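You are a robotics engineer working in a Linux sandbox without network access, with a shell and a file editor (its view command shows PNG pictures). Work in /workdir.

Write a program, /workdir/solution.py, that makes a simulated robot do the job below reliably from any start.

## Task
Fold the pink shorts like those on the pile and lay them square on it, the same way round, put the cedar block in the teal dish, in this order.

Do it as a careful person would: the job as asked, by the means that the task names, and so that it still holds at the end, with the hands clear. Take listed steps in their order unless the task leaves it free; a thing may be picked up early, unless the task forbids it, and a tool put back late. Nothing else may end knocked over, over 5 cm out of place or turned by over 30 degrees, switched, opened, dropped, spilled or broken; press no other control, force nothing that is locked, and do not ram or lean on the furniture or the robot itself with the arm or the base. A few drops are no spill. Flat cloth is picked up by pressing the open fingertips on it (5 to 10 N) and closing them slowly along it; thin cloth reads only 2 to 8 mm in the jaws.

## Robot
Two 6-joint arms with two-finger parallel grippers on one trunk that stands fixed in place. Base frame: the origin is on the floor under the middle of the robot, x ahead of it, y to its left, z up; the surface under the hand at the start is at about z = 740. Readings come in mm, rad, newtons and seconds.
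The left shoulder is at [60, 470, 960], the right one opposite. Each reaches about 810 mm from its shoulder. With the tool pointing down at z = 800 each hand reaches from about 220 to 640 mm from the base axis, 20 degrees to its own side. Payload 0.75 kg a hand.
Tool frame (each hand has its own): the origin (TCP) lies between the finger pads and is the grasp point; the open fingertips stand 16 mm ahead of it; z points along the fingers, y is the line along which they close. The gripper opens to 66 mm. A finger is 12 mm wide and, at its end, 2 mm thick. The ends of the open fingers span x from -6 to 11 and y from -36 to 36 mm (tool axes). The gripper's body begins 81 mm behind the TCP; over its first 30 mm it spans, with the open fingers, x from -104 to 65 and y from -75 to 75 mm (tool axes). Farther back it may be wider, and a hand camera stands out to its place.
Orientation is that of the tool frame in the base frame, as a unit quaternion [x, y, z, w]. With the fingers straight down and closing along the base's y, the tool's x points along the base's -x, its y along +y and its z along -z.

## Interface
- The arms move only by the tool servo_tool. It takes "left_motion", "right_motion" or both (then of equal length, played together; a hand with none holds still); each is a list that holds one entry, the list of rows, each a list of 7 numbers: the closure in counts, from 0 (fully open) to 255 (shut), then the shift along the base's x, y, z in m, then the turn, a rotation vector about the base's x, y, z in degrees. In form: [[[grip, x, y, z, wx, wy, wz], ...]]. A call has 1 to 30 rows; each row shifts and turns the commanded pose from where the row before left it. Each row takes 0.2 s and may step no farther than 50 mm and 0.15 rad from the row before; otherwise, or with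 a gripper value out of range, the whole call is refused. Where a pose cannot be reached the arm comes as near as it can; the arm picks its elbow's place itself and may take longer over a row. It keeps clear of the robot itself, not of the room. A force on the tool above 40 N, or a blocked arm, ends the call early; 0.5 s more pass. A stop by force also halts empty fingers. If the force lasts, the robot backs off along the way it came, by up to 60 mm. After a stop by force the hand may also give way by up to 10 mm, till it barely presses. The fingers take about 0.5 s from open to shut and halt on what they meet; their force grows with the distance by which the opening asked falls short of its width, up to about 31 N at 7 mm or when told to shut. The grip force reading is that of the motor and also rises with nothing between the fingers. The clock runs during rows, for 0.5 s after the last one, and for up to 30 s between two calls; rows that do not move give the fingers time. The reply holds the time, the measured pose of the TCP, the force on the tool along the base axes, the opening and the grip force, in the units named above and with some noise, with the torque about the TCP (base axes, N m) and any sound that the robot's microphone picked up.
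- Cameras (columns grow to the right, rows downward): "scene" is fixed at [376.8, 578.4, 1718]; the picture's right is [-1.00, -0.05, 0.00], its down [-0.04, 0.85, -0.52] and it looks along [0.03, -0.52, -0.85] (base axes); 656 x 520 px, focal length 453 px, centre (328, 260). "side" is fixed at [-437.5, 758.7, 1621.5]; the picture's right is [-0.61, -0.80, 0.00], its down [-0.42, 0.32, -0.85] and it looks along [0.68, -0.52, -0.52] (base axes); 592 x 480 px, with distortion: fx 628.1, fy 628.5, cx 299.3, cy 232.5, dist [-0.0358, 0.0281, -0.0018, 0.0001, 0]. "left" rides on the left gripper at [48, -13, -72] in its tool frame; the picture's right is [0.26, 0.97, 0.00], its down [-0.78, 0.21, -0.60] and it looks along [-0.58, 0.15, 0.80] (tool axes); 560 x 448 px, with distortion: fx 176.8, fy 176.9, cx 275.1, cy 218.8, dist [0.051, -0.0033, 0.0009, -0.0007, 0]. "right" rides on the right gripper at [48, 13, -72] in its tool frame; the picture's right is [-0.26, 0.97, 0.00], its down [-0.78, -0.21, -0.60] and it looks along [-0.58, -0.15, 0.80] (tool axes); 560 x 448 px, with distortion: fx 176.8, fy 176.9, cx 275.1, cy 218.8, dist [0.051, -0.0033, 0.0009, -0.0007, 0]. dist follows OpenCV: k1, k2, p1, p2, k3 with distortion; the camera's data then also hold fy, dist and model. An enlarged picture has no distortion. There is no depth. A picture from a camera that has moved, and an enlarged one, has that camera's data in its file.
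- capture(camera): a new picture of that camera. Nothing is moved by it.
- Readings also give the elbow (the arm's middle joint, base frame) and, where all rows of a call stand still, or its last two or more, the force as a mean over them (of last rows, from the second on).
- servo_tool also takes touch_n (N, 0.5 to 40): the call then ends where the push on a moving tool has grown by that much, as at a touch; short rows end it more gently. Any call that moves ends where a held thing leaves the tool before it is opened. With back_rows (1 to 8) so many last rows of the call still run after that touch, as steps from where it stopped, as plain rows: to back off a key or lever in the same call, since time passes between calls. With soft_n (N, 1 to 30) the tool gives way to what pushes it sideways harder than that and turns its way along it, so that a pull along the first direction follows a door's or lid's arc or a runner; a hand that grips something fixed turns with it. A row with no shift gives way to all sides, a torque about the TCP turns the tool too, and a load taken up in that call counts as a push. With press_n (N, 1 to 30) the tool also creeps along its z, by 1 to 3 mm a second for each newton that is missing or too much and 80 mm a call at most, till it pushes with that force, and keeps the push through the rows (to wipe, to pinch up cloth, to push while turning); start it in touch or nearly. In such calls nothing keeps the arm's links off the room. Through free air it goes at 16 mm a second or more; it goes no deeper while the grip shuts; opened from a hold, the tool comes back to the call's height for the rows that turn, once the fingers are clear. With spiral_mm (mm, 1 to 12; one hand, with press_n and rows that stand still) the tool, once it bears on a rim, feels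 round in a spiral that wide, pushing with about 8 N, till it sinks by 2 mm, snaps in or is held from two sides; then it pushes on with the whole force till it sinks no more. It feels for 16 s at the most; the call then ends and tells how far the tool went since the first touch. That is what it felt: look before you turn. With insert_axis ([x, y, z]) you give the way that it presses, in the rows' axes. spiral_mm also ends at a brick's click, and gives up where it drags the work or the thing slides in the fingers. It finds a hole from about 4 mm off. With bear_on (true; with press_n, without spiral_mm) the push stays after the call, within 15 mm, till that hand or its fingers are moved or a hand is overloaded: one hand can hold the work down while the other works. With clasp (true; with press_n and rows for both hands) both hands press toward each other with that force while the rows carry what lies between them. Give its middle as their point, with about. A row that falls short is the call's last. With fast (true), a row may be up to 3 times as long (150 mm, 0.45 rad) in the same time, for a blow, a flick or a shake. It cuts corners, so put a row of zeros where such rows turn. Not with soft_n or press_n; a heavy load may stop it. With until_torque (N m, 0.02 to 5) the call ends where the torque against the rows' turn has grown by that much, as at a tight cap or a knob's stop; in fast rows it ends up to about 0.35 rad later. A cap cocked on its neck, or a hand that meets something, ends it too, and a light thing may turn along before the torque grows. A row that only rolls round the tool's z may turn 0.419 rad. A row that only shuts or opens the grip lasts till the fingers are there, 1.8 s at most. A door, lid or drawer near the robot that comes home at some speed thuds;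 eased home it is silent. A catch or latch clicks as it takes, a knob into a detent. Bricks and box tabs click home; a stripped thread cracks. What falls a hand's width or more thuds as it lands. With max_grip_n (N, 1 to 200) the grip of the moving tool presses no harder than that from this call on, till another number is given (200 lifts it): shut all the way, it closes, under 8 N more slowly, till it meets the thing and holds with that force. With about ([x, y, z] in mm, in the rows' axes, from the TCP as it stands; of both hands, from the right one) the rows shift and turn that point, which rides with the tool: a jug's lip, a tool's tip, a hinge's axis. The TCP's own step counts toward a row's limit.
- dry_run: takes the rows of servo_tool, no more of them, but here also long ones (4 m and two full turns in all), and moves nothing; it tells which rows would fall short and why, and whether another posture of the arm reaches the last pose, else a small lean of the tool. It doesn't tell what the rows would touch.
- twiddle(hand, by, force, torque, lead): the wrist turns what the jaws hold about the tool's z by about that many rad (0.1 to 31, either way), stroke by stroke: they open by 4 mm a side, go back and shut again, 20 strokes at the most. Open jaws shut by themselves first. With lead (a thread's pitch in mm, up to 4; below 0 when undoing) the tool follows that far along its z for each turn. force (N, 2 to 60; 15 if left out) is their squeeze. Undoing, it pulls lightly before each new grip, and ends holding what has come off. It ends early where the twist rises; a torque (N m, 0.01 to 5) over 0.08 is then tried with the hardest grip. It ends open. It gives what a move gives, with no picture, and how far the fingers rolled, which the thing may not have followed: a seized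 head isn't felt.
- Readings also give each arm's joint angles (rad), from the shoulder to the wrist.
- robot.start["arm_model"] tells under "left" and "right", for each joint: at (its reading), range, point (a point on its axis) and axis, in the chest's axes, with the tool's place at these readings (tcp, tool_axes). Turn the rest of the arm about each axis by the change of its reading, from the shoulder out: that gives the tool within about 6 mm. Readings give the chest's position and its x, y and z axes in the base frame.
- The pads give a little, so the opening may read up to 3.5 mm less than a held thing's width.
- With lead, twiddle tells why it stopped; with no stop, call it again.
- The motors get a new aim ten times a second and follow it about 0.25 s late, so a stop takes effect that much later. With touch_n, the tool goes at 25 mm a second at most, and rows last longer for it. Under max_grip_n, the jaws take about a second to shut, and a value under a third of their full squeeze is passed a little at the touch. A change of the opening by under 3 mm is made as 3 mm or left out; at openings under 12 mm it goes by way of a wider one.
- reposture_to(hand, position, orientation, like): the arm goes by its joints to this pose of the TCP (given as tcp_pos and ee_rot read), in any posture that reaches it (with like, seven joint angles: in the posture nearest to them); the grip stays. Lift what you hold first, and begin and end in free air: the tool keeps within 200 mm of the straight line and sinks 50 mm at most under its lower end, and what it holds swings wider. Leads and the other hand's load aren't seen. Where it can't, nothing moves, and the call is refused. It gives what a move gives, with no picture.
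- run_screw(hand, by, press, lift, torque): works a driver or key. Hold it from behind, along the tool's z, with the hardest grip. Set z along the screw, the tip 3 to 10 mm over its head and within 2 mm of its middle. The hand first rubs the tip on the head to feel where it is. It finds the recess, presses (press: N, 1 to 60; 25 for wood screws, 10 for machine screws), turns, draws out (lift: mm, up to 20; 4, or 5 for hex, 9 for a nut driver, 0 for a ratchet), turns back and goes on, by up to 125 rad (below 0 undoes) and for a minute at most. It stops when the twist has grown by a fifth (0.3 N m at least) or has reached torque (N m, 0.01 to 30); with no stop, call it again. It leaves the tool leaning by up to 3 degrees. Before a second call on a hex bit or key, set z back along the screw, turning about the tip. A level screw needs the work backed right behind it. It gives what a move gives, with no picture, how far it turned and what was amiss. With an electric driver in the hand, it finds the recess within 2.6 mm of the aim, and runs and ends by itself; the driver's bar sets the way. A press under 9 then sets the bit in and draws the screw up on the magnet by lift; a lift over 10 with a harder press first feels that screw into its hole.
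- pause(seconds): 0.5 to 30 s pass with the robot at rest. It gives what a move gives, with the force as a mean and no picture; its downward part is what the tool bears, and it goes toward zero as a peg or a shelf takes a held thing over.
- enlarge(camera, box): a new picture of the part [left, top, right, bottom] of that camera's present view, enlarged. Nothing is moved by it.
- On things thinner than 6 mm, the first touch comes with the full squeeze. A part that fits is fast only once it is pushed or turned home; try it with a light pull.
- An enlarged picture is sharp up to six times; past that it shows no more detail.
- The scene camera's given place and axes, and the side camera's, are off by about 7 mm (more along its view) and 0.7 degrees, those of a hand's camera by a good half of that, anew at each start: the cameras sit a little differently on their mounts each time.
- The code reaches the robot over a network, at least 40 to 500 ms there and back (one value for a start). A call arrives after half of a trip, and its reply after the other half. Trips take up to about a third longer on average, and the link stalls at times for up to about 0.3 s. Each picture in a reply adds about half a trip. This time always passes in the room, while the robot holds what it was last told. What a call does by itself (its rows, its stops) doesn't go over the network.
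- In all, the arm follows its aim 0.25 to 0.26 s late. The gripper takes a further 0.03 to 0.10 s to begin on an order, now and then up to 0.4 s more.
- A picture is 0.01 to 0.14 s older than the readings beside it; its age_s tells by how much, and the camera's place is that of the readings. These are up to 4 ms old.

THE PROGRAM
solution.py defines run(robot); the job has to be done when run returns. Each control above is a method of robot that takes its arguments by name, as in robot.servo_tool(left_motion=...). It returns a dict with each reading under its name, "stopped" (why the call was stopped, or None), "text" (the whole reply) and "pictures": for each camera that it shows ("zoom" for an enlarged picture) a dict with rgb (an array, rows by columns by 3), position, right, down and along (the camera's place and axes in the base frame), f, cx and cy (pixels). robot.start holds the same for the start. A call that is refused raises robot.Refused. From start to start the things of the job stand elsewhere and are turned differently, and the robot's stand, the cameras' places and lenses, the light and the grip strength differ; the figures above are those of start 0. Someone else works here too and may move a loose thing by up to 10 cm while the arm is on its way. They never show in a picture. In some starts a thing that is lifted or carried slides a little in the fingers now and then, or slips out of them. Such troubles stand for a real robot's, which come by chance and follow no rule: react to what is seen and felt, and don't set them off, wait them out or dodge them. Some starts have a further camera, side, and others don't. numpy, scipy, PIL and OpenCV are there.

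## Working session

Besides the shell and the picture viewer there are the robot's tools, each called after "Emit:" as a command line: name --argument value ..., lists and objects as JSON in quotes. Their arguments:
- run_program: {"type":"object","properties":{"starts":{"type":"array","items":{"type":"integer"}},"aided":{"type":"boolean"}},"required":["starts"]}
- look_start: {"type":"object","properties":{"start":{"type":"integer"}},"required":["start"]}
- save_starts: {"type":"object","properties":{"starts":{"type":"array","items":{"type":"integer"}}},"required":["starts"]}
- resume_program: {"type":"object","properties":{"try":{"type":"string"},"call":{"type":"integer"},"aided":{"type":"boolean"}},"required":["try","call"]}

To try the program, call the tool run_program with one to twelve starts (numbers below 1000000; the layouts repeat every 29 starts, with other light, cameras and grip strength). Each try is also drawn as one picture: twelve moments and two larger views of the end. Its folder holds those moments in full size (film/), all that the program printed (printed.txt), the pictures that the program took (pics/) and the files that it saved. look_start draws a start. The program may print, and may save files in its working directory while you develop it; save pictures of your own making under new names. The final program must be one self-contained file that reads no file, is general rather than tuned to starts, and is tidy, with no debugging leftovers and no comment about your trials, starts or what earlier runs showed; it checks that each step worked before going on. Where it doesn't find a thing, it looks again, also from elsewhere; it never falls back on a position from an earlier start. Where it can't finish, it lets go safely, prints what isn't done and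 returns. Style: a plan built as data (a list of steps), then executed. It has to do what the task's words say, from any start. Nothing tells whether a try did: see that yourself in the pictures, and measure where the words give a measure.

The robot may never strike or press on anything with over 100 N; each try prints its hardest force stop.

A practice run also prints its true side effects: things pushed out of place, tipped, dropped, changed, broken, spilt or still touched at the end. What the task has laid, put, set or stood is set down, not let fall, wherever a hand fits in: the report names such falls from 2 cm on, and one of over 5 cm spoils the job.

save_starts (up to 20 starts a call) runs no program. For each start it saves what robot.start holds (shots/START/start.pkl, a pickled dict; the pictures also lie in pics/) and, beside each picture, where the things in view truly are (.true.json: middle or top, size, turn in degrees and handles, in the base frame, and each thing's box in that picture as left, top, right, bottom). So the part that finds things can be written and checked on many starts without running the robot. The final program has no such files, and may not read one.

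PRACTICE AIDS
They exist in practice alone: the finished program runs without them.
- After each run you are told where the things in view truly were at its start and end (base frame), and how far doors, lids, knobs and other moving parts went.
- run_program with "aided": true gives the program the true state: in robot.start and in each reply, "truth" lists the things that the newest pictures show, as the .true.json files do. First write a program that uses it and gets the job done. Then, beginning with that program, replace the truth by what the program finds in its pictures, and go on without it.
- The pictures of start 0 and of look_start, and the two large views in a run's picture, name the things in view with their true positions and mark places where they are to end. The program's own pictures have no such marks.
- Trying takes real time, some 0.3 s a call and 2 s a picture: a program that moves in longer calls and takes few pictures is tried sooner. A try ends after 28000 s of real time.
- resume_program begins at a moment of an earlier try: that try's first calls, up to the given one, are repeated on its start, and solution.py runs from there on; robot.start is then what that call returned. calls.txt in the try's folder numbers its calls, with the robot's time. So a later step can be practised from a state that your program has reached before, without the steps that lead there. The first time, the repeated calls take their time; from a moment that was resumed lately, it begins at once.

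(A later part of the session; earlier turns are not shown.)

```bash
cd /workdir; ls; wc -l dev/p1.py dev/p2.py dev/p3.py; cat dev/p1.py
```

```text
__pycache__
dev
pics
runs
shots
solution.py
start0
  113 dev/p1.py
  395 dev/p2.py
  569 dev/p3.py
 1077 total
import re
from dataclasses import dataclass
from itertools import compress

import cv2
import numpy as np
from scipy.ndimage import map_coordinates
from scipy.optimize import least_squares
from scipy.spatial.transform import Rotation as Rot

TABLE = 740.0
UP = np.array([0.0, 0.0, 1.0])


def turn(degrees, axis=UP):
    return Rot.from_rotvec(np.radians(degrees) * np.asarray(axis))


def heading(vector):
    return float(np.degrees(np.arctan2(vector[1], vector[0])))


def at_height(point, z):
    return np.array([point[0], point[1], z], float)


@dataclass
class Frame:
    """A place on the table with its own axes: u leads away from the robot, v to the left."""
    x: float
    y: float
    yaw: float

    @property
    def u(self):
        return turn(self.yaw).apply([1.0, 0.0, 0.0])

    @property
    def v(self):
        return turn(self.yaw).apply([0.0, 1.0, 0.0])

    def at(self, u, v, z=TABLE):
        return np.array([self.x, self.y, z]) + np.multiply.outer(u, self.u) + np.multiply.outer(v, self.v)

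    def local(self, point):
        return (np.asarray(point)[..., :2] - [self.x, self.y]) @ np.array([self.u[:2], self.v[:2]]).T


# ---------------------------------------------------------------- pictures

# Hues are (log red/green, log blue/green), taken against that of the bare table.
WOOD_HUE = np.array([0.13, -0.27])
HUES = {"table": (0.0, 0.0), "pink": (0.35, 0.35), "blue": (-0.32, 0.47), "teal": (-0.62, 0.26),
        "cedar": (0.37, 0.0), "yellow": (0.12, -0.6), "robot": (-0.12, 0.25)}
LABEL = {name: index for index, name in enumerate(HUES)}


class Picture:
    """A picture with every pixel sorted by hue, and the camera that took it.

    A camera's error is a turn about the pivot (a rotation vector in degrees) and a shift in mm, in the base's axes.
    """

    def __init__(self, camera, data, error, pivot=None):
        self.camera = camera
        self.place = np.array(data["position"], float)
        self.pivot = self.place if pivot is None else pivot
        self.axes = np.array([data["right"], data["down"], data["along"]], float).T
        self.focus = np.array([data["f"], data.get("fy", data["f"])])
        self.centre = np.array([data["cx"], data["cy"]])
        self.lens = data.get("dist", [0.0] * 5)
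        self.error = np.array(error, float)
        self.tones = np.log(cv2.GaussianBlur(data["rgb"].astype(np.float32), (0, 0), 0.8) + 8)
        self.labels = self.sort_pixels()

    def pixels(self, points, error=None):
        error = self.error if error is None else error
        undone = (points - self.pivot - error[3:]) @ Rot.from_rotvec(error[:3], degrees=True).as_matrix()
        local = (undone + self.pivot - self.place) @ self.axes
        x, y = np.moveaxis(local[..., :2] / np.maximum(local[..., 2:], 1.0), -1, 0)
        k1, k2, p1, p2, k3 = self.lens
        r2 = np.minimum(x * x + y * y, 5.0)
        gain = 1 + r2 * (k1 + r2 * (k2 + r2 * k3))
        bent = [x * gain + 2 * p1 * x * y + p2 * (r2 + 2 * x * x), y * gain + p1 * (r2 + 2 * y * y) + 2 * p2 * x * y]
        return np.stack(bent, -1) * self.focus + self.centre

    @staticmethod
    def sample(image, pixels, outside):
        return map_coordinates(image, [pixels[..., 1], pixels[..., 0]], order=0, cval=outside)

    def labels_at(self, pixels):
        return self.sample(self.labels, pixels, LABEL["robot"])

    def sort_pixels(self):
        red, green, blue = np.moveaxis(self.tones, -1, 0)
        hue = np.stack([red - green, blue - green], -1)
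        x, y = np.mgrid[200:800:8, -560:560:8]
        top = self.pixels(np.stack([x, y, np.full_like(x, TABLE)], -1).reshape(-1, 3))
        seen = np.stack([self.sample(plane, top, np.nan) for plane in (hue[..., 0], hue[..., 1], green)], -1)
        wood = np.append(WOOD_HUE, np.log(170.0))
        for _ in range(3):
            like = (np.linalg.norm(seen[:, :2] - wood[:2], axis=1) < 0.15) & (seen[:, 2] > wood[2] - 0.6)
            if like.sum() > 50:
                wood = np.median(seen[like], axis=0)
        apart = np.linalg.norm(hue[..., None, :] - wood[:2] - np.array(list(HUES.values())), axis=-1)
        labels = apart.argmin(-1).astype(np.uint8)
        dim = np.isin(labels, (LABEL["table"], LABEL["yellow"])) & (green < wood[2] - 0.62)
        labels[dim | (np.max([red, green, blue], axis=0) < wood[2] - 1.35)] = LABEL["robot"]
        return labels


# ---------------------------------------------------------------- finding things
```

```bash
cd /workdir; cat dev/p2.py | head -520
```

```text
@dataclass
class Shape:
    """An outline in a thing's own frame: its corners (u, v, height) run clockwise, its sides reach down to foot.

    Each bend is a function that gives the shift of the points for one unit of a further parameter.
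    """
    colour: str
    corners: np.ndarray
    foot: float
    yaws: range
    bends: tuple = ()
    usual: tuple = ()

    def __post_init__(self):
        self.corners = np.array(self.corners, float)
        self.top = TABLE + self.corners[:, 2].max()
        points, normals = [], []
        for a, b in zip(self.corners, np.roll(self.corners, -1, axis=0)):
            count = max(1, int(np.linalg.norm(b - a) / 5))
            points += [a + (b - a) * (i + 0.5) / count for i in range(count)]
            normals += [np.cross(UP, b - a) / np.hypot(*(b - a)[:2])] * count
        self.points, self.normals = np.array(points), np.array(normals)

    def place(self, pose, points):
        """Own points (u, v, height) in the base frame; pose is x, y, yaw and the amounts of the bends."""
        points = np.array(points, float)
        u, v = own = points.T[:2]
        for amount, bend in zip(pose[3:], self.bends):
            du, dv = bend(*own)
            u, v = u + amount * du, v + amount * dv
        return Frame(*pose[:3]).at(u, v) + np.multiply.outer(points.T[2], UP)

    def edges(self, pose, eye):
        """The points and normals of the silhouette as seen from eye."""
        points, normals = self.place(pose, self.points), turn(pose[2]).apply(self.normals)
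        facing = np.clip(((eye - points) * normals).sum(1) / 20, 0, 1)
        points[:, 2] += facing * (TABLE + self.foot - points[:, 2])
        return points, normals


def evidence(pictures, points, colour):
    """For each point: 1 where all cameras that see it show this colour, -1 where none does, 0 where it is hidden."""
    labels = np.array([picture.labels_at(picture.pixels(points)) for picture in pictures])
    views = (labels != LABEL["robot"]).sum(0)
    return ((2 * (labels == LABEL[colour]).sum(0) - views) / np.maximum(views, 1)).astype(np.float32)


def pink_extent(pictures, frame, us, vs, z):
    """The last of the vs up to which the strip over us is pink."""
    points = frame.at(*np.meshgrid(us, vs), z)
    return vs[np.cumsum(evidence(pictures, points, "pink").mean(1)).argmax()]


def find_slit(picture, frame):
    """How far to the left of the frame's origin a thin line runs through the cloth along u, or None."""
    us, vs = np.arange(-40.0, 41.0, 2.0), np.arange(-42.0, 43.0)
    best = (0.02, None)
    for slant in np.arange(-0.12, 0.13, 0.03):
        u, v = np.meshgrid(us, vs)
        pixels = picture.pixels(frame.at(u, v + slant * u, TABLE + 4)).astype(np.float32)
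        tones = cv2.remap(picture.tones, pixels[..., 0], pixels[..., 1], cv2.INTER_LINEAR)
        left, middle, right = tones[16:], tones[8:-8], tones[:-16]
        apart = np.linalg.norm(middle - (left + right) / 2, axis=-1) - np.linalg.norm(left - right, axis=-1) / 2
        score = np.median(apart, axis=1)
        if score.max() > best[0]:
            best = (score.max(), vs[8 + score.argmax()])
    note("slit", best[0] * 100, best[1] if best[1] is not None else 999)
    return best[1]


def rough_pose(shape, pictures, near=None):
    """The best match of the filled outline with the table seen from above, and its share of a full match."""
    size = np.linalg.norm(shape.corners[:, :2], axis=1).max()
    cell = 5.0 if size > 100 else 2.5
    x, y = np.mgrid[50:900:cell, -850:700:cell]
    seen = evidence(pictures, np.stack([x, y, np.full_like(x, shape.top)], -1), shape.colour)
    allowed = np.hypot(x - near[0], y - near[1]) < near[2] if near else x > 0
    half = int(size / cell) + 6
    bent = list(shape.usual) or [0.0] * len(shape.bends)
    best = (-2.0, None)
    for yaw in shape.yaws:
        corners = shape.place([0, 0, yaw, *bent], shape.corners)[:, 1::-1] / cell + half
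        inside = cv2.fillPoly(np.zeros((2 * half + 1,) * 2, np.float32), [corners.round().astype(np.int32)], 1)
        kernel = 2 * inside - cv2.dilate(inside, np.ones((9, 9)))
        match = cv2.filter2D(seen, -1, kernel / np.abs(kernel).sum(), borderType=cv2.BORDER_CONSTANT)
        index = np.unravel_index(np.where(allowed, match, -1).argmax(), match.shape)
        if match[index] > best[0]:
            best = (match[index], [x[index], y[index], yaw, *bent])
    return np.array(best[1]), best[0]


def edge_hits(picture, shape, pose, window):
    """For each point of the outline, the nearest pixel on its normal, within window mm, where the colour ends."""
    points, normals = shape.edges(pose, picture.place)
    origin = picture.pixels(points)
    along = picture.pixels(points + np.cross(normals, UP)) - origin
    out = along[:, ::-1] * [1, -1]
    out /= np.linalg.norm(out, axis=1, keepdims=True) + 1e-9
    outward = ((picture.pixels(points + normals) - origin) * out).sum(1)
    out *= np.sign(outward)[:, None]
    steps = np.arange(-70, 70, 0.5)
    labels = picture.labels_at(origin[:, None] + steps[:, None] * out[:, None])
    own, hidden = labels == LABEL[shape.colour], labels == LABEL["robot"]
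    ends = own[:, :-12] & own[:, 4:-8] & ~own[:, 5:-7] & ~own[:, 12:] & ~hidden[:, 12:]
    offsets = steps[4:-8] + 0.25
    away = np.where(ends, np.abs(offsets), np.inf)
    found = away.min(1) < np.maximum(window * np.abs(outward), 2.0)
    return found, (origin + offsets[away.argmin(1)][:, None] * out)[found], out[found], np.abs(outward)[found]


def fit_outline(shape, pose, pictures, doubts, windows):
    """Fit the pose and each camera's error to the edges. Returns the pose and the share of the outline that was met."""
    size, expected = len(pose), [picture.error.copy() for picture in pictures]
    spread = np.concatenate([np.repeat(doubt, 3) for doubt in doubts])
    state = np.concatenate([pose, np.zeros(len(spread))])
    loose = np.array([200.0, 200.0, 45.0] + [20.0] * len(shape.bends))
    for window in windows:
        hits = [edge_hits(picture, shape, state[:size], window) for picture in pictures]

        def misses(guess):
            parts = [(guess[:size] - pose) / loose, guess[size:] / spread]
            for i, (picture, (found, pixels, out, scale)) in enumerate(zip(pictures, hits)):
                points = shape.edges(guess[:size], picture.place)[0][found]
                error = expected[i] + guess[size + 6 * i:size + 6 * i + 6]
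                miss = ((picture.pixels(points, error) - pixels) * out).sum(1) / np.hypot(1.0, scale * window / 5)
                parts.append(0.4 * np.sign(miss) * np.sqrt(np.log1p(miss * miss)))
            return np.concatenate(parts)

        state = least_squares(misses, state, x_scale=np.concatenate([np.ones(size), spread]), max_nfev=12).x
        for i, picture in enumerate(pictures):
            picture.error = expected[i] + state[size + 6 * i:size + 6 * i + 6]
    return state[:size], np.any([hit[0] for hit in hits], axis=0).mean()


def raised(corners, height):
    return np.column_stack([corners, np.broadcast_to(height, len(corners))])


def rectangle(length, width, height):
    return raised(np.array([(-1, -1), (-1, 1), (1, 1), (1, -1)]) * [length / 2, width / 2], height)


# The shorts' frame has its origin in the middle of the waistband; the legs lie toward -u.
LENGTH = 480.0
LEFT_HALF = np.array([(0, 36), (0, 317), (172, 301), (192, 286), (220, 285), (262, 277), (325, 258), (398, 224),
                      (441, 199), (480, 197)], float) - [LENGTH, 0]
RIGHT_HALF = LEFT_HALF[::-1] * [1, -1]
CROTCH = np.array([(160, -20), (176, -16), (187, -9), (192, 0), (187, 9), (176, 16), (160, 20)], float) - [LENGTH, 0]
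FLAT = raised(np.vstack([LEFT_HALF, RIGHT_HALF, CROTCH]), 5)

SHORTS = Shape("pink", FLAT, 3, range(-30, 31, 3))
JOINED = Shape("pink", raised(np.vstack([LEFT_HALF, RIGHT_HALF]), 5), 3, range(-30, 31, 3), usual=(42, 0, 0, 0), bends=(
    lambda u, v: (-np.abs(v) / LENGTH, np.sign(v) * u / LENGTH),       # the halves swing in about the waistband
    lambda u, v: (0 * u, np.sign(v) * np.minimum(u / 192 + 1.5, 0)),   # the legs shear inward
    lambda u, v: (0 * u, (u / LENGTH) ** 2),                           # the whole is bowed sideways
    lambda u, v: (v / 317, 0 * u)))                                    # one half lies ahead of the other
HALVED = Shape("pink", raised(np.vstack([RIGHT_HALF[:-1], [(-LENGTH, -30), (0, 0)]]), 16), 3, range(-30, 31, 3),
               usual=(-7, -11, -26, -2), bends=(
    lambda u, v: (0 * u, (v > -35) * (1 + u / LENGTH)),                # the fold's edge at the waistband
    lambda u, v: (0 * u, (v > -35) * -u / LENGTH),                     # and at the hem
    lambda u, v: ((u / LENGTH + 0.5) * (1 + v / 250), 0 * u),          # the length along the fold
    lambda u, v: ((u / LENGTH + 0.5) * -v / 250, 0 * u)))              # and along the side seam
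PILE_SIZE, PILE_TOP = np.array([278.0, 317.0]), TABLE + 32
PILE = Shape("blue", [(-135, -120, 28), (-135, 152, 32), (134, 152, 32), (134, -36, 32), (95, -39, 30), (63, -58, 26),
                      (63, -135, 20), (50, -138, 20), (50, -151, 18), (-67, -137, 20)], 17, range(-30, 31, 3))
BLOCK = Shape("cedar", rectangle(55, 36, 22), 0, range(-90, 90, 6))
DISH = Shape("teal", rectangle(108, 108, 22), 12, range(-45, 45, 6))


# ---------------------------------------------------------------- arms

LEFT, RIGHT = HANDS = ("left", "right")
SHOULDER = {LEFT: np.array([60.0, 470.0, 960.0]), RIGHT: np.array([60.0, -470.0, 960.0])}
UPPER_ARM, FOREARM, WRIST_TO_TIP, TCP_TO_TIP, OPEN = 305.8, 300.0, 215.7, 16.0, 66.0


def attitude(yaw=0.0, lean=0.0):
    """Fingers down and closing across the heading yaw, their tips leaning toward it."""
    return turn(yaw) * turn(-lean, [0.0, 1.0, 0.0]) * Rot.from_quat([0, 1, 0, 0])


def room(hand, tip, tools):
    """How far, in mm or their like, the arm stays from its limits for each tool attitude (as matrices)."""
    def dot(a, b):
        return (a * b).sum(-1)

    along = tools[..., 2]
    wrist = tip - WRIST_TO_TIP * along - SHOULDER[hand]
    span, swing = np.linalg.norm(wrist, axis=-1), np.arctan2(wrist[..., 1], wrist[..., 0])
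    spread = np.clip((UPPER_ARM ** 2 + span ** 2 - FOREARM ** 2) / (2 * UPPER_ARM * span), -1, 1)
    drop = np.arccos(wrist[..., 2] / span) - np.arccos(spread)
    elbow = UPPER_ARM * np.stack([np.sin(drop) * np.cos(swing), np.sin(drop) * np.sin(swing), np.cos(drop)], -1)
    forearm = (wrist - elbow) / np.linalg.norm(wrist - elbow, axis=-1, keepdims=True)
    side = np.stack([-np.sin(swing), np.cos(swing), 0 * swing], -1)
    bend = np.arccos(np.clip(dot(forearm, along), -1, 1))
    twist = np.arctan2(dot(along, side), dot(along, np.cross(side, forearm)))
    hinge = np.cross(forearm, along)
    roll = np.arctan2(dot(np.cross(hinge, tools[..., 1]), along), dot(hinge, tools[..., 1]))
    return np.min([585 - span, (1.4 - drop) * 300, (2.1 - bend) * 200, (bend - 0.15) * 200,
                   (1.9 - np.abs(twist)) * 100, (2.9 - np.abs(roll)) * 100], axis=0)


def within_reach(hand, tip, tool, cheap, dear, ratio=3.0, limits=(60, 45)):
    """The attitude tool, turned as little as it takes to reach tip: rather about the axis cheap than about dear."""
    a, b = np.mgrid[-limits[0]:limits[0] + 1:2.0, -limits[1]:limits[1] + 1:1.5].reshape(2, -1)
    tools = Rot.from_rotvec(np.outer(b, dear), degrees=True) * Rot.from_rotvec(np.outer(a, cheap), degrees=True) * tool
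    return tools[np.argmin(np.hypot(a, ratio * b) + 10 * np.maximum(0, 8 - room(hand, tip, tools.as_matrix())))]


def reachable(hand, tip, tool):
    return tip, within_reach(hand, tip, tool, np.array([1.0, 0, 0]), np.array([0, 1.0, 0]), ratio=1.0)


class Arms:
    """Moves the fingertips. A waypoint maps hands to (tip, attitude) or (tip, attitude, opening)."""

    def __init__(self, robot):
        self.robot, self.reading = robot, robot.start
        self.skew = {hand: Rot.identity() for hand in HANDS}    # true attitude = skew * read attitude
        self.offset = {hand: np.zeros(3) for hand in HANDS}     # true tip = read tip + offset
        self.opening = {hand: OPEN for hand in HANDS}
        self.sent = {hand: self.read(hand) for hand in HANDS}

    def read(self, hand):
        tool = Rot.from_quat(self.reading[hand + "_ee_rot"])
        return self.reading[hand + "_tcp_pos"] + tool.apply(TCP_TO_TIP * UP), tool

    def tip(self, hand):
        return self.read(hand)[0] + self.offset[hand]

    def aim(self, hand):
        return self.sent[hand][0] + self.offset[hand], self.skew[hand] * self.sent[hand][1]

    def width(self, hand):
        return self.reading[hand + "_grip_width"]

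    def shifted(self, hands, shift):
        return {hand: (self.aim(hand)[0] + shift, self.aim(hand)[1]) for hand in hands}

    def lifted(self, hands, shift):
        return {hand: reachable(hand, *point) for hand, point in self.shifted(hands, shift).items()}

    def holding(self, hands, least=1.0):
        return all(self.width(hand) > least for hand in hands)

    def states(self, way, step):
        """The commanded tip, attitude and opening of each hand, row by row."""
        now = {hand: (*self.sent[hand], self.opening[hand]) for hand in HANDS if any(hand in point for point in way)}
        for point in way:
            goal = {**now, **{hand: (*point[hand], now[hand][2])[:3] for hand in point}}
            turns = {hand: (goal[hand][1] * now[hand][1].inv()).as_rotvec() for hand in now}
            count = int(np.ceil(max(1, *(np.linalg.norm(goal[hand][0] - now[hand][0]) / step for hand in now),
                                    *(np.linalg.norm(turns[hand]) / 0.14 for hand in now))))
            for share in np.arange(1, count + 1) / count:
                yield {hand: (tip + share * (goal[hand][0] - tip), Rot.from_rotvec(share * turns[hand]) * tool,
                              opening + share * (goal[hand][2] - opening)) for hand, (tip, tool, opening) in now.items()}
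            now = goal

    def rows(self, states):
        """The arguments of servo_tool that lead through these states."""
        rows = {hand: [] for hand in states[0]}
        for state in states:
            for hand, (tip, tool, opening) in state.items():
                last_tip, last_tool = self.sent[hand]
                shift = tip - last_tip - tool.apply(TCP_TO_TIP * UP) + last_tool.apply(TCP_TO_TIP * UP)
                rows[hand].append([float(np.clip(255 * (1 - opening / OPEN), 0, 255)), *(shift / 1000).tolist(),
                                   *(tool * last_tool.inv()).as_rotvec(degrees=True).tolist()])
                self.sent[hand] = (tip, tool)
        return {hand + "_motion": [rows[hand]] for hand in rows}

    def move(self, *way, step=46.0, **options):
        """Go through the waypoints. Returns whether the hands got to the last one."""
        way = [{hand: (tip - self.offset[hand], self.skew[hand].inv() * tool, *opening)
                for hand, (tip, tool, *opening) in point.items()} for point in way]
        missed = 0.0
        while way and missed < 20:
            states = list(self.states(way, step))
            self.reading = self.robot.servo_tool(**self.rows(states[:30]), **options)
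            short = re.findall(r"(left|right) hand out of reach.*?row (\d+).*?short by ([\d.]+) mm and ([\d.]+)", self.reading["text"])
            done = int(short[0][1]) if short else min(30, len(states))
            for hand, (tip, tool, opening) in states[done - 1].items():
                self.sent[hand], self.opening[hand] = (tip, tool), opening
            if self.reading["stopped"]:
                self.sent.update({hand: self.read(hand) for hand in states[0]})
                return False
            for hand, _, gap, angle in short:       # the command stays where the arm could get to
                (tip, tool), (read_tip, read_tool) = self.sent[hand], self.read(hand)
                share = min(1.0, float(gap) / (np.linalg.norm(read_tip - tip) + 1e-6))
                self.sent[hand] = (tip + share * (read_tip - tip), read_tool if float(angle) else tool)
                missed += float(gap) + 100 * float(angle)
            way = states[done:]
        return missed < 20

    def untwist(self):
        """Bring both arms back into the posture in which they started."""
        start = self.robot.start
        for hand in HANDS:
            self.reading = self.robot.reposture_to(hand=hand, position=start[hand + "_tcp_pos"], orientation=start[hand + "_ee_rot"],
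                                                   like=start[hand + "_joint angles"])
            self.sent[hand] = self.read(hand)

    def grip(self, hands, opening, **options):
        return self.move({hand: (*self.aim(hand), opening) for hand in hands}, **options)

    def settle(self, point):
        """Take out most of what the soft joints trail sideways behind this waypoint; returns it so corrected."""
        return {hand: (tip + 0.8 * (tip - self.tip(hand)) * [1, 1, 0], *rest) for hand, (tip, *rest) in point.items()}

    def press(self, spots, depth):
        """Come down on the spots (waypoints for the fingertips) till the soft joints have given way by depth."""
        def above(point, height):
            return {hand: (tip + (height + heel(tool)) * UP, tool, *rest) for hand, (tip, tool, *rest) in point.items()}

        def heel(tool):
            return max(tool.apply([-11.0, 0.0, 0.0])[2], tool.apply([6.0, 0.0, 0.0])[2])

        if not self.move(above(spots, 50), above(spots, 12)):
            return False
        depths = {hand: depth + np.clip(self.tip(hand)[2] - self.aim(hand)[0][2] - 4, 0, 6) for hand in spots}
        spots = self.settle(spots)
        self.move(above(spots, 3), above(spots, -depth / 2), above(spots, -depth))
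        for _ in range(3):
            lacks = {hand: depths[hand] + self.aim(hand)[0][2] - self.tip(hand)[2] for hand in spots}
            if max(lacks.values()) < 1.5:
                break
            self.move({hand: self.shifted([hand], -min(lack + 1, 7) * UP)[hand] for hand, lack in lacks.items() if lack > 0})
        return all(self.tip(hand)[2] < spots[hand][0][2] + 22 for hand in spots)

    def pinch(self, spots, depth, first=OPEN):
        """Gather flat cloth between the fingers; a part stroke to the opening first deepens the catch."""
        if not self.press(spots, depth):
            return False
        note("snap", "pressed")
        if first < OPEN:
            down, up = self.shifted(spots, 0), self.shifted(spots, 40 * UP)
            self.grip(spots, first)
            self.move(up, step=25)
            self.move({hand: (*up[hand], OPEN) for hand in spots})
            self.move(down, step=15)
        self.grip(spots, 0.0, max_grip_n=28)
        note("snap", "shut")
        return True


class Eyes:
    """Finds things. The first survey learns each camera's error; each later one tells where the fingertips truly are."""

    def __init__(self, robot, arms):
        self.robot, self.arms = robot, arms
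        self.fixed = [camera for camera in ("scene", "side") if camera in robot.start["pictures"]]
        self.errors, self.pictures = {}, []

    def look(self, hands):
        return [Picture(camera, self.robot.capture(camera=camera)["pictures"][camera], self.errors.get(camera, np.zeros(6)),
                        self.arms.read(camera)[0] if camera in HANDS else None) for camera in (*hands, *self.fixed)]

    def calibrate(self, shape):
        pictures = self.look(HANDS)
        doubts = [(3.0, 5.0) if picture.camera in HANDS else (0.5, 5.0) for picture in pictures]
        pose, share = fit_outline(shape, rough_pose(shape, pictures)[0], pictures, doubts, (45, 30, 18, 10, 7))
        if share < 0.7:
            return None
        for picture in pictures:
            self.errors[picture.camera] = picture.error
        self.correct_hands(pictures)
        return pose

    def correct_hands(self, pictures):
        for picture in pictures:
            if picture.camera in HANDS:
                self.arms.skew[picture.camera] = Rot.from_rotvec(picture.error[:3], degrees=True)
                self.arms.offset[picture.camera] = picture.error[3:] * [1, 1, 0]

    def find(self, shape, pictures, near=None, least=0.5):
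        """The pose of the shape in these pictures, or None."""
        pose, match = rough_pose(shape, pictures, near)
        doubts = [(1.0, 4.0) if picture.camera in HANDS else (0.1, 1.0) for picture in pictures]
        windows = (40, 25, 14, 8) if shape.colour == "pink" else (20, 12, 7)
        pose, share = fit_outline(shape, pose, pictures, doubts, windows)
        note("find", shape, pose, match, share, pictures)
        return pose if match > 0.2 and share >= least else None

    def sight(self, shape, hands, near=None, least=0.5):
        """Find the shape, and learn from it where these hands truly are in their present posture."""
        self.pictures = self.look(hands)
        pose = self.find(shape, self.pictures, near, least)
        if pose is not None:
            self.correct_hands(self.pictures)
        return pose


def note(*args):
    pass
```

```bash
cd /workdir; sed -n 1,300p dev/p3.py
```

```text
# ---------------------------------------------------------------- the job

class Failed(Exception):
    """A step that cannot be made good."""


CLOTH = TABLE + 2
NEAR_PINCH, FAR_PINCH = 62 - LENGTH, -48.0      # where the middle line is taken, in the shorts' frame
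CROSS = 26 - PILE_SIZE[0]                       # where the cross line is taken
PART_STROKE, RIDGE = 36.0, 44.0                 # the first stroke there, and the length of cloth that the pinch gathers
FOLD_BEYOND_HANDS = 46.0                        # how far the cross fold reaches past the hands that lay it down
LONGEST_PUSH, PILE_GYRATION = 190.0, 150.0
RELAY = (410.0, 0.0)                            # where the block passes from the right hand to the left one
HOME = {LEFT: (np.array([340.0, 420.0, 1020.0]), attitude(), OPEN),
        RIGHT: (np.array([340.0, -420.0, 1020.0]), attitude(), OPEN)}
OUT_OF_VIEW = {LEFT: (np.array([215.0, 600.0, 910.0]), attitude(), OPEN),
               RIGHT: (np.array([215.0, -680.0, 910.0]), attitude(), OPEN)}


def inward(tip, yaw):
    """The upright attitude, leaning away from the robot's trunk as far as it takes to clear it."""
    return attitude(yaw, -np.clip((300 - tip[0]) / 3.5, 0, 18))


class Job:
    """Each step returns whether it has worked."""

    def __init__(self, robot):
        self.arms = Arms(robot)
        self.eyes = Eyes(robot, self.arms)
        self.viewpoint = np.array([330.0, 210.0, 1060.0])
        self.shorts = self.work_place = self.line = self.spots = self.span = self.drawn_in = None
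        self.fold_edge = self.holds = None
        self.least_hold, self.misses = 4.2, 0
        self.pile = self.pile_home = self.dish = self.held_at = None
        self.pile_shape = PILE

    def overlook(self):
        self.arms.move({LEFT: (self.viewpoint, attitude(), OPEN), RIGHT: (self.viewpoint * [1, -1, 1], attitude(), OPEN)})

    def change_viewpoint(self):
        self.viewpoint = self.viewpoint + [25, 0, -20]

    def survey(self):
        self.overlook()
        self.shorts = self.eyes.calibrate(SHORTS)
        if self.shorts is None:
            return False
        self.dish = self.look_for(DISH, LEFT, here=True)
        self.work_place = Frame(0.75 * Frame(*self.shorts[:3]).at(NEAR_PINCH, 0)[0] + 49, 44, 6)
        return True

    # ---- folding the shorts in half

    def slide(self, frames, u, aparts):
        """Bear on both halves of the flat shorts, u along them, and lead the hands from frame to frame."""
        arms = self.arms
        way = [{hand: (frame.at(u, v, CLOTH), inward(frame.at(u, abs(v)), frame.yaw))
                for hand, v in ((LEFT, left), (RIGHT, -right))} for frame, (left, right) in zip(frames, aparts)]
        arms.move({hand: (tip + 110 * UP, tool, OPEN) for hand, (tip, tool) in way[0].items()})
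        slid = arms.press(way[0], depth=9)
        if slid:
            extra = {hand: arms.aim(hand)[0] - way[0][hand][0] for hand in HANDS}
            slid = arms.move({hand: (tip + extra[hand], tool) for hand, (tip, tool) in way[1].items()}, step=14)
        arms.move(arms.shifted(HANDS, [10, 0, 50]))
        return slid

    def see_flat(self):
        self.overlook()
        self.shorts = self.eyes.sight(SHORTS, HANDS, least=0.35)
        if self.shorts is None:
            raise Failed("the flat shorts are not to be seen")
        shorts = Frame(*self.shorts[:3])
        return Frame(*shorts.at(NEAR_PINCH, 0)[:2], shorts.yaw)

    def centre_shorts(self):
        """Slide the shorts to where both hands reach their middle line."""
        shorts, goal = Frame(*self.shorts[:3]), self.work_place
        self.slide([Frame(*shorts.at(NEAR_PINCH, 0)[:2], shorts.yaw), goal], 180, [(180, 180), (184, 184)])
        now = self.see_flat()
        return abs(now.x - goal.x) < 35 and abs(now.y - goal.y) < 32 and abs(now.yaw - goal.yaw) < 8

    def join_legs(self):
        """Slide the legs inward till their inner edges meet."""
        shorts = Frame(*self.shorts[:3])
        near = Frame(*shorts.at(NEAR_PINCH, 0)[:2], shorts.yaw)
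        gaps = np.array([side * pink_extent(self.eyes.pictures, near, np.arange(-10, 11, 5), side * np.arange(130, -20, -1.5), TABLE + 4)
                         for side in (1, -1)])
        note("n:", f"gaps {gaps};")
        return self.slide([near, near], 26, [gaps + 128, (110, 110)])

    @staticmethod
    def middle_spots(near, far):
        """The hands on the middle line; the right one is canted a little, so that its fingers bear alike on both legs."""
        line = Frame(near[0], near[1], heading(far - near))
        near_tool = turn(1.0, line.u) * inward(near, line.yaw)
        far_tool = within_reach(LEFT, far - 12 * UP, attitude(line.yaw), line.v, UP, ratio=1.7, limits=(46, 18))
        return {RIGHT: (near, within_reach(RIGHT, near, near_tool, line.v, line.u, limits=(8, 3))), LEFT: (far, far_tool)}

    def take_middle(self):
        """Pinch the middle line at both ends, and raise the near end to see that both legs come with it."""
        arms, shorts = self.arms, Frame(*self.shorts[:3])
        spots = self.middle_spots(shorts.at(NEAR_PINCH, 0, CLOTH), shorts.at(FAR_PINCH, 0, CLOTH))
        arms.move({LEFT: (spots[LEFT][0] + [-70, 60, 150], spots[LEFT][1]),
                   RIGHT: (spots[RIGHT][0] + [15, -25, 130], spots[RIGHT][1])})
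        pose = self.eyes.sight(JOINED, HANDS)
        if pose is None:
            raise Failed("the shorts are not to be seen with their legs together")
        seam = JOINED.place(pose, [(u, 0, 2) for u in np.arange(FAR_PINCH, -150, -3)])
        far = seam[np.argmax(np.linalg.norm((seam - SHOULDER[LEFT])[:, :2], axis=1) < 702)]
        near = JOINED.place(pose, (NEAR_PINCH, 0, 2))
        line = Frame(near[0], near[1], heading(far - near))
        near = line.at(max(0, 228 - near[0]), find_slit(self.eyes.pictures[1], line) or 0.0, CLOTH)
        self.line = line = Frame(near[0], near[1], line.yaw)
        self.spots = self.middle_spots(near - 3 * line.v, far - 3 * line.v)
        if not arms.pinch(self.spots, depth=12):
            raise Failed("the middle line of the shorts is out of reach")
        self.span = np.linalg.norm(arms.tip(LEFT) - arms.tip(RIGHT)) + 2
        arms.move(self.carry(at_height(near + [20, 0, 0], 895), at_height(far, 785)), step=25)
        picture = self.eyes.look([RIGHT])[0]
        picture.error = self.eyes.pictures[1].error
        self.drawn_in = np.array([side * (line.local(JOINED.place(pose, (NEAR_PINCH, side * 311, 0)))[1] - pink_extent(
            [picture], line, np.arange(-35, 6, 5), side * np.arange(90, 370, 2), TABLE + 6)) for side in (1, -1)])
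        note("n:", f"retreat {self.drawn_in.round().astype(int)};")
        note("snap", "test")
        return self.drawn_in.min() >= np.clip(0.42 * self.drawn_in.max(), 26, 42) and arms.holding(HANDS)

    def spread_legs(self):
        """Lay down what was pinched, stroke each leg that came up smooth from its inner edge, and slide the legs apart."""
        arms, line = self.arms, self.line
        drawn_in = np.clip(self.drawn_in, 0, 110)
        aside = (drawn_in[1] - drawn_in[0]) / 2
        (near, near_tool), (far, far_tool) = self.spots[RIGHT], self.spots[LEFT]
        arms.move({LEFT: (far - 8 * UP, far_tool)}, step=25)
        arms.grip([LEFT], OPEN)
        arms.move(arms.lifted([LEFT], 100 * UP), {LEFT: HOME[LEFT]})
        near = near + aside * line.v
        arms.move({RIGHT: (near, within_reach(RIGHT, near, near_tool, line.u, line.v))}, step=25)
        arms.grip([RIGHT], OPEN)
        arms.move(arms.lifted([RIGHT], 110 * UP))
        for side, slack in zip((1, -1), drawn_in):
            if slack > 30:
                self.slide([line, line], 15, [(outer, 18 - side * aside)[::side] for outer in (225 - slack, 245)])
        self.slide([line, self.work_place], 26, [(125, 125), 170 + np.maximum([-aside, aside], 0)])
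        note("snap", "spread")
        self.see_flat()

    def carry(self, near, far, left_roll=0.0, right_roll=0.0, left_pitch=0.0):
        """The waypoint that holds the middle line taut from near toward far."""
        near, far = np.array(near, float), np.array(far, float)
        far = near + self.span * (far - near) / np.linalg.norm(far - near)
        now = Frame(0, 0, heading(far - near))
        turns = {LEFT: turn(-left_roll, now.u) * turn(left_pitch, now.v), RIGHT: turn(-right_roll, now.u)}
        return {hand: (tip, within_reach(hand, tip, turns[hand] * turn(now.yaw - self.line.yaw) * self.spots[hand][1], now.u, now.v))
                for hand, tip in ((LEFT, far), (RIGHT, near))}

    def halve(self):
        """Lift till the halves hang together, lay them down sideways and stroke the pinched ridge flat."""
        arms, carry = self.arms, self.carry
        near, far = (self.spots[hand][0] for hand in (RIGHT, LEFT))
        start = np.array([(255, -200, 1003), (565, -85, 940)], float)
        left = min(205, self.dish[1] - 125)
        end = np.array([(255, min(178, left - 20), TABLE + 14), (620, left, TABLE + 14)], float)
        arms.move(carry(at_height(near + [20, 0, 0], 920), at_height(far, 880)),
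                  carry(at_height(near + [25, 0, 0], 1045), at_height(far, 975), 22),
                  carry(*(start + [0, 0, 35]), 45, 20), step=35)
        note("snap", "hang")
        if not arms.holding(HANDS):
            raise Failed("the shorts slipped from the fingers")
        arms.move(*(carry(*(start + share * (end - start)), *turns) for share, *turns in
                    ((0, 45, 20, 0), (0.3, 38, 20, 11), (0.6, 28, 15, 20), (0.85, 22, 0, 22), (1, 20, 0, 22))), step=44)
        arms.grip(HANDS, 22.0)
        arms.move(carry(*(end + [[0, 45, 2], [0, 32, 6]]), 20, 0, 22), step=20)
        arms.move(arms.lifted(HANDS, [0, -15, 110]))
        return True

    def see_halved(self):
        """Find the halved shorts: with the fixed cameras, as their raised edges mislead the near ones of the hands."""
        if not self.arms.move(HOME, OUT_OF_VIEW):
            return False
        self.shorts = self.eyes.sight(HALVED, [], least=0.4)
        self.arms.move(HOME)
        if self.shorts is None:
            self.overlook()
            self.shorts = self.eyes.sight(HALVED, HANDS)
        return self.shorts is not None

    # ---- sliding the pile

    def see_pile(self, near):
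        """Look down on the pile; once the shorts lie on it, they show where it is."""
        for aside in ([-10, 0], [50, 60], [20, -80]):
            self.arms.move({RIGHT: (np.array([*np.add([near.x, near.y], aside), 1080.0]), attitude(), OPEN)})
            pose = self.eyes.sight(self.pile_shape, [RIGHT], least=0.4)
            if pose is not None:
                self.pile = Frame(*pose)
                return
        raise Failed("the pile is not to be seen")

    def push(self, end, contact, outward):
        """Push the pile to the frame end with the shut fingers, low on the place contact of the side that faces outward."""
        arms, pile = self.arms, self.pile
        normal = turn(outward).apply([1.0, 0.0, 0.0])[:2]

        def point(share, clear, height):
            frame = Frame(*(np.array([pile.x, pile.y, pile.yaw]) * (1 - share) + np.array([end.x, end.y, end.yaw]) * share))
            tip = frame.at(*(contact + clear * normal), height)
            tool = attitude(frame.yaw + abs(outward), 12 if outward < 0 else -12)
            tool = turn(np.clip((300 - tip[0]) / 3.5, 0, 18), frame.v) * tool
            return {RIGHT: (tip, within_reach(RIGHT, tip, tool, frame.v, frame.u), 0.0)}

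        level = TABLE + 6
        height = level + (6 if outward > 0 else -1)
        going = arms.move(point(0, 46, height + 150), point(0, 42, height + 20), point(0, 28, height), step=40)
        for share, clear in ((0, 18), (1 / 3, -5), (2 / 3, -5), (1, -5)):
            z = arms.tip(RIGHT)[2]
            going = going and z < height + 12
            height = np.clip(height + 0.6 * (level - z), z - 5, level + 15)
            going = going and arms.move(point(share, clear, height), step=20)
        away = turn(end.yaw + outward).apply([1.0, 0.0, 0.0])
        arms.move(arms.lifted([RIGHT], 25 * away + 10 * UP), arms.lifted([RIGHT], 40 * away + 150 * UP))
        self.see_pile(end)

    def push_aside(self, goal):
        """One push toward goal, on the place of the pile's side that also turns it as needed."""
        pile = self.pile
        way = np.array([goal.x - pile.x, goal.y - pile.y, goal.yaw - pile.yaw])
        way /= np.ceil(abs(way[1]) / LONGEST_PUSH)
        middle = Frame(0, 0, pile.yaw + way[2] / 2)
        ahead, across = middle.local(way)
        ahead, side = np.clip(ahead, *np.array([-0.45, 0.45]) * abs(across)), -np.sign(across)
        end = Frame(*Frame(pile.x, pile.y, middle.yaw).at(ahead, across)[:2], pile.yaw + way[2])
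        u = (PILE_GYRATION ** 2 * np.radians(way[2]) + side * 155 * ahead) / across
        u = np.clip(u, max(-85, 250 - pile.at(0, side * 155)[0]), 90 if side > 0 else 40)
        v = 170.0 if side > 0 else -10 + np.interp(u, PILE.corners[[0, -1, -2], 0], PILE.corners[[0, -1, -2], 1])
        note("n:", f"shove {np.round([pile.x, pile.y, pile.yaw], 1)} way {way.round(1)} u {u:.0f};")
        self.push(end, np.array([u, v]), 90 * side)

    def move_pile(self, goal):
        for _ in range(6):
            pile = self.pile
            beside, beyond = abs(goal.y - pile.y), max(0, pile.x - goal.x)
            if np.hypot(beside, beyond) < 22:
                return True
            if beside > min(beyond, 22):
                self.push_aside(goal)
            else:
                note("n:", f"back {beyond:.0f};")
                self.push(Frame(*pile.at(-beyond, 0)[:2], pile.yaw), np.array([163.0, 12.0]), 0)
        return False

    def fetch_pile(self):
        """Slide the pile to where both hands reach over it."""
        self.see_pile(Frame(360, -460, 0))
        home = self.pile_home = self.pile
        x = min(420, home.x + 0.25 * abs(home.y + 200))
        goal = Frame(x, 0, np.interp(x, [360, 420], [4, 11]))
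        clear = goal.local(HALVED.place(self.shorts, HALVED.points))[:, 1].min() - 14 - PILE_SIZE[1] / 2
        goal.y = np.clip(clear / goal.v[1], -250, -200)
        note("goal", [goal.x, goal.y, goal.yaw])
        return self.move_pile(goal)

    def return_pile(self):
        """Slide the pile back, leaving a gap between it and the robot's trunk."""
        home = self.pile_home
        self.move_pile(Frame(max(home.x, min(335, home.x + 10)), home.y, home.yaw))
        return np.hypot(self.pile.x - home.x, self.pile.y - home.y) < 45 and abs(self.pile.yaw - home.yaw) < 25

    # ---- folding the shorts across, onto the pile

    @staticmethod
    def across(frame, tips, pitch=0.0):
        """The waypoint with both hands on a line across the frame, closing along its u."""
        tilt = turn(-pitch, frame.v)
        return {hand: (tip, within_reach(hand, tip, tilt * tool, frame.v, tilt.apply(frame.u), ratio=1.5)) for hand, tool, tip in
                zip(HANDS, (attitude(frame.yaw - 90, 36), attitude(frame.yaw + 90)), tips)}

    def measure_pile(self):
        """See the pile with the hands in the posture in which they will lay the shorts on it."""
        pile = self.pile
        self.arms.move(self.across(pile, [pile.at(0, 190, 930), pile.at(0, -60, 930)]))
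        pose = self.eyes.sight(PILE, HANDS, near=(pile.x, pile.y, 130))
        if pose is not None:
            self.pile = Frame(*pose)
        return pose is not None

    def see_cross_line(self):
        """Find the line on which the halved shorts are to fold, and the two places on it that the hands will hold."""
        if not self.see_halved():
            return False
        shorts = Frame(*self.shorts[:3])
        self.fold_edge = shorts.local(HALVED.place(self.shorts, [(0, 0, 0), (CROSS, -17, 0)]))[:, 1]
        slant = np.clip((self.fold_edge.max() - 18) / 8, -4, 1)     # swings the hem out to the pile's width
        self.line = Frame(*shorts.at(CROSS, 0)[:2], shorts.yaw + slant)
        self.holds = np.array([self.fold_edge[1] - 54, -240.0])
        return True

    def on_cross_line(self, z, pitch=0.0):
        return self.across(self.line, self.line.at(np.zeros(2), self.holds, z), pitch)
```

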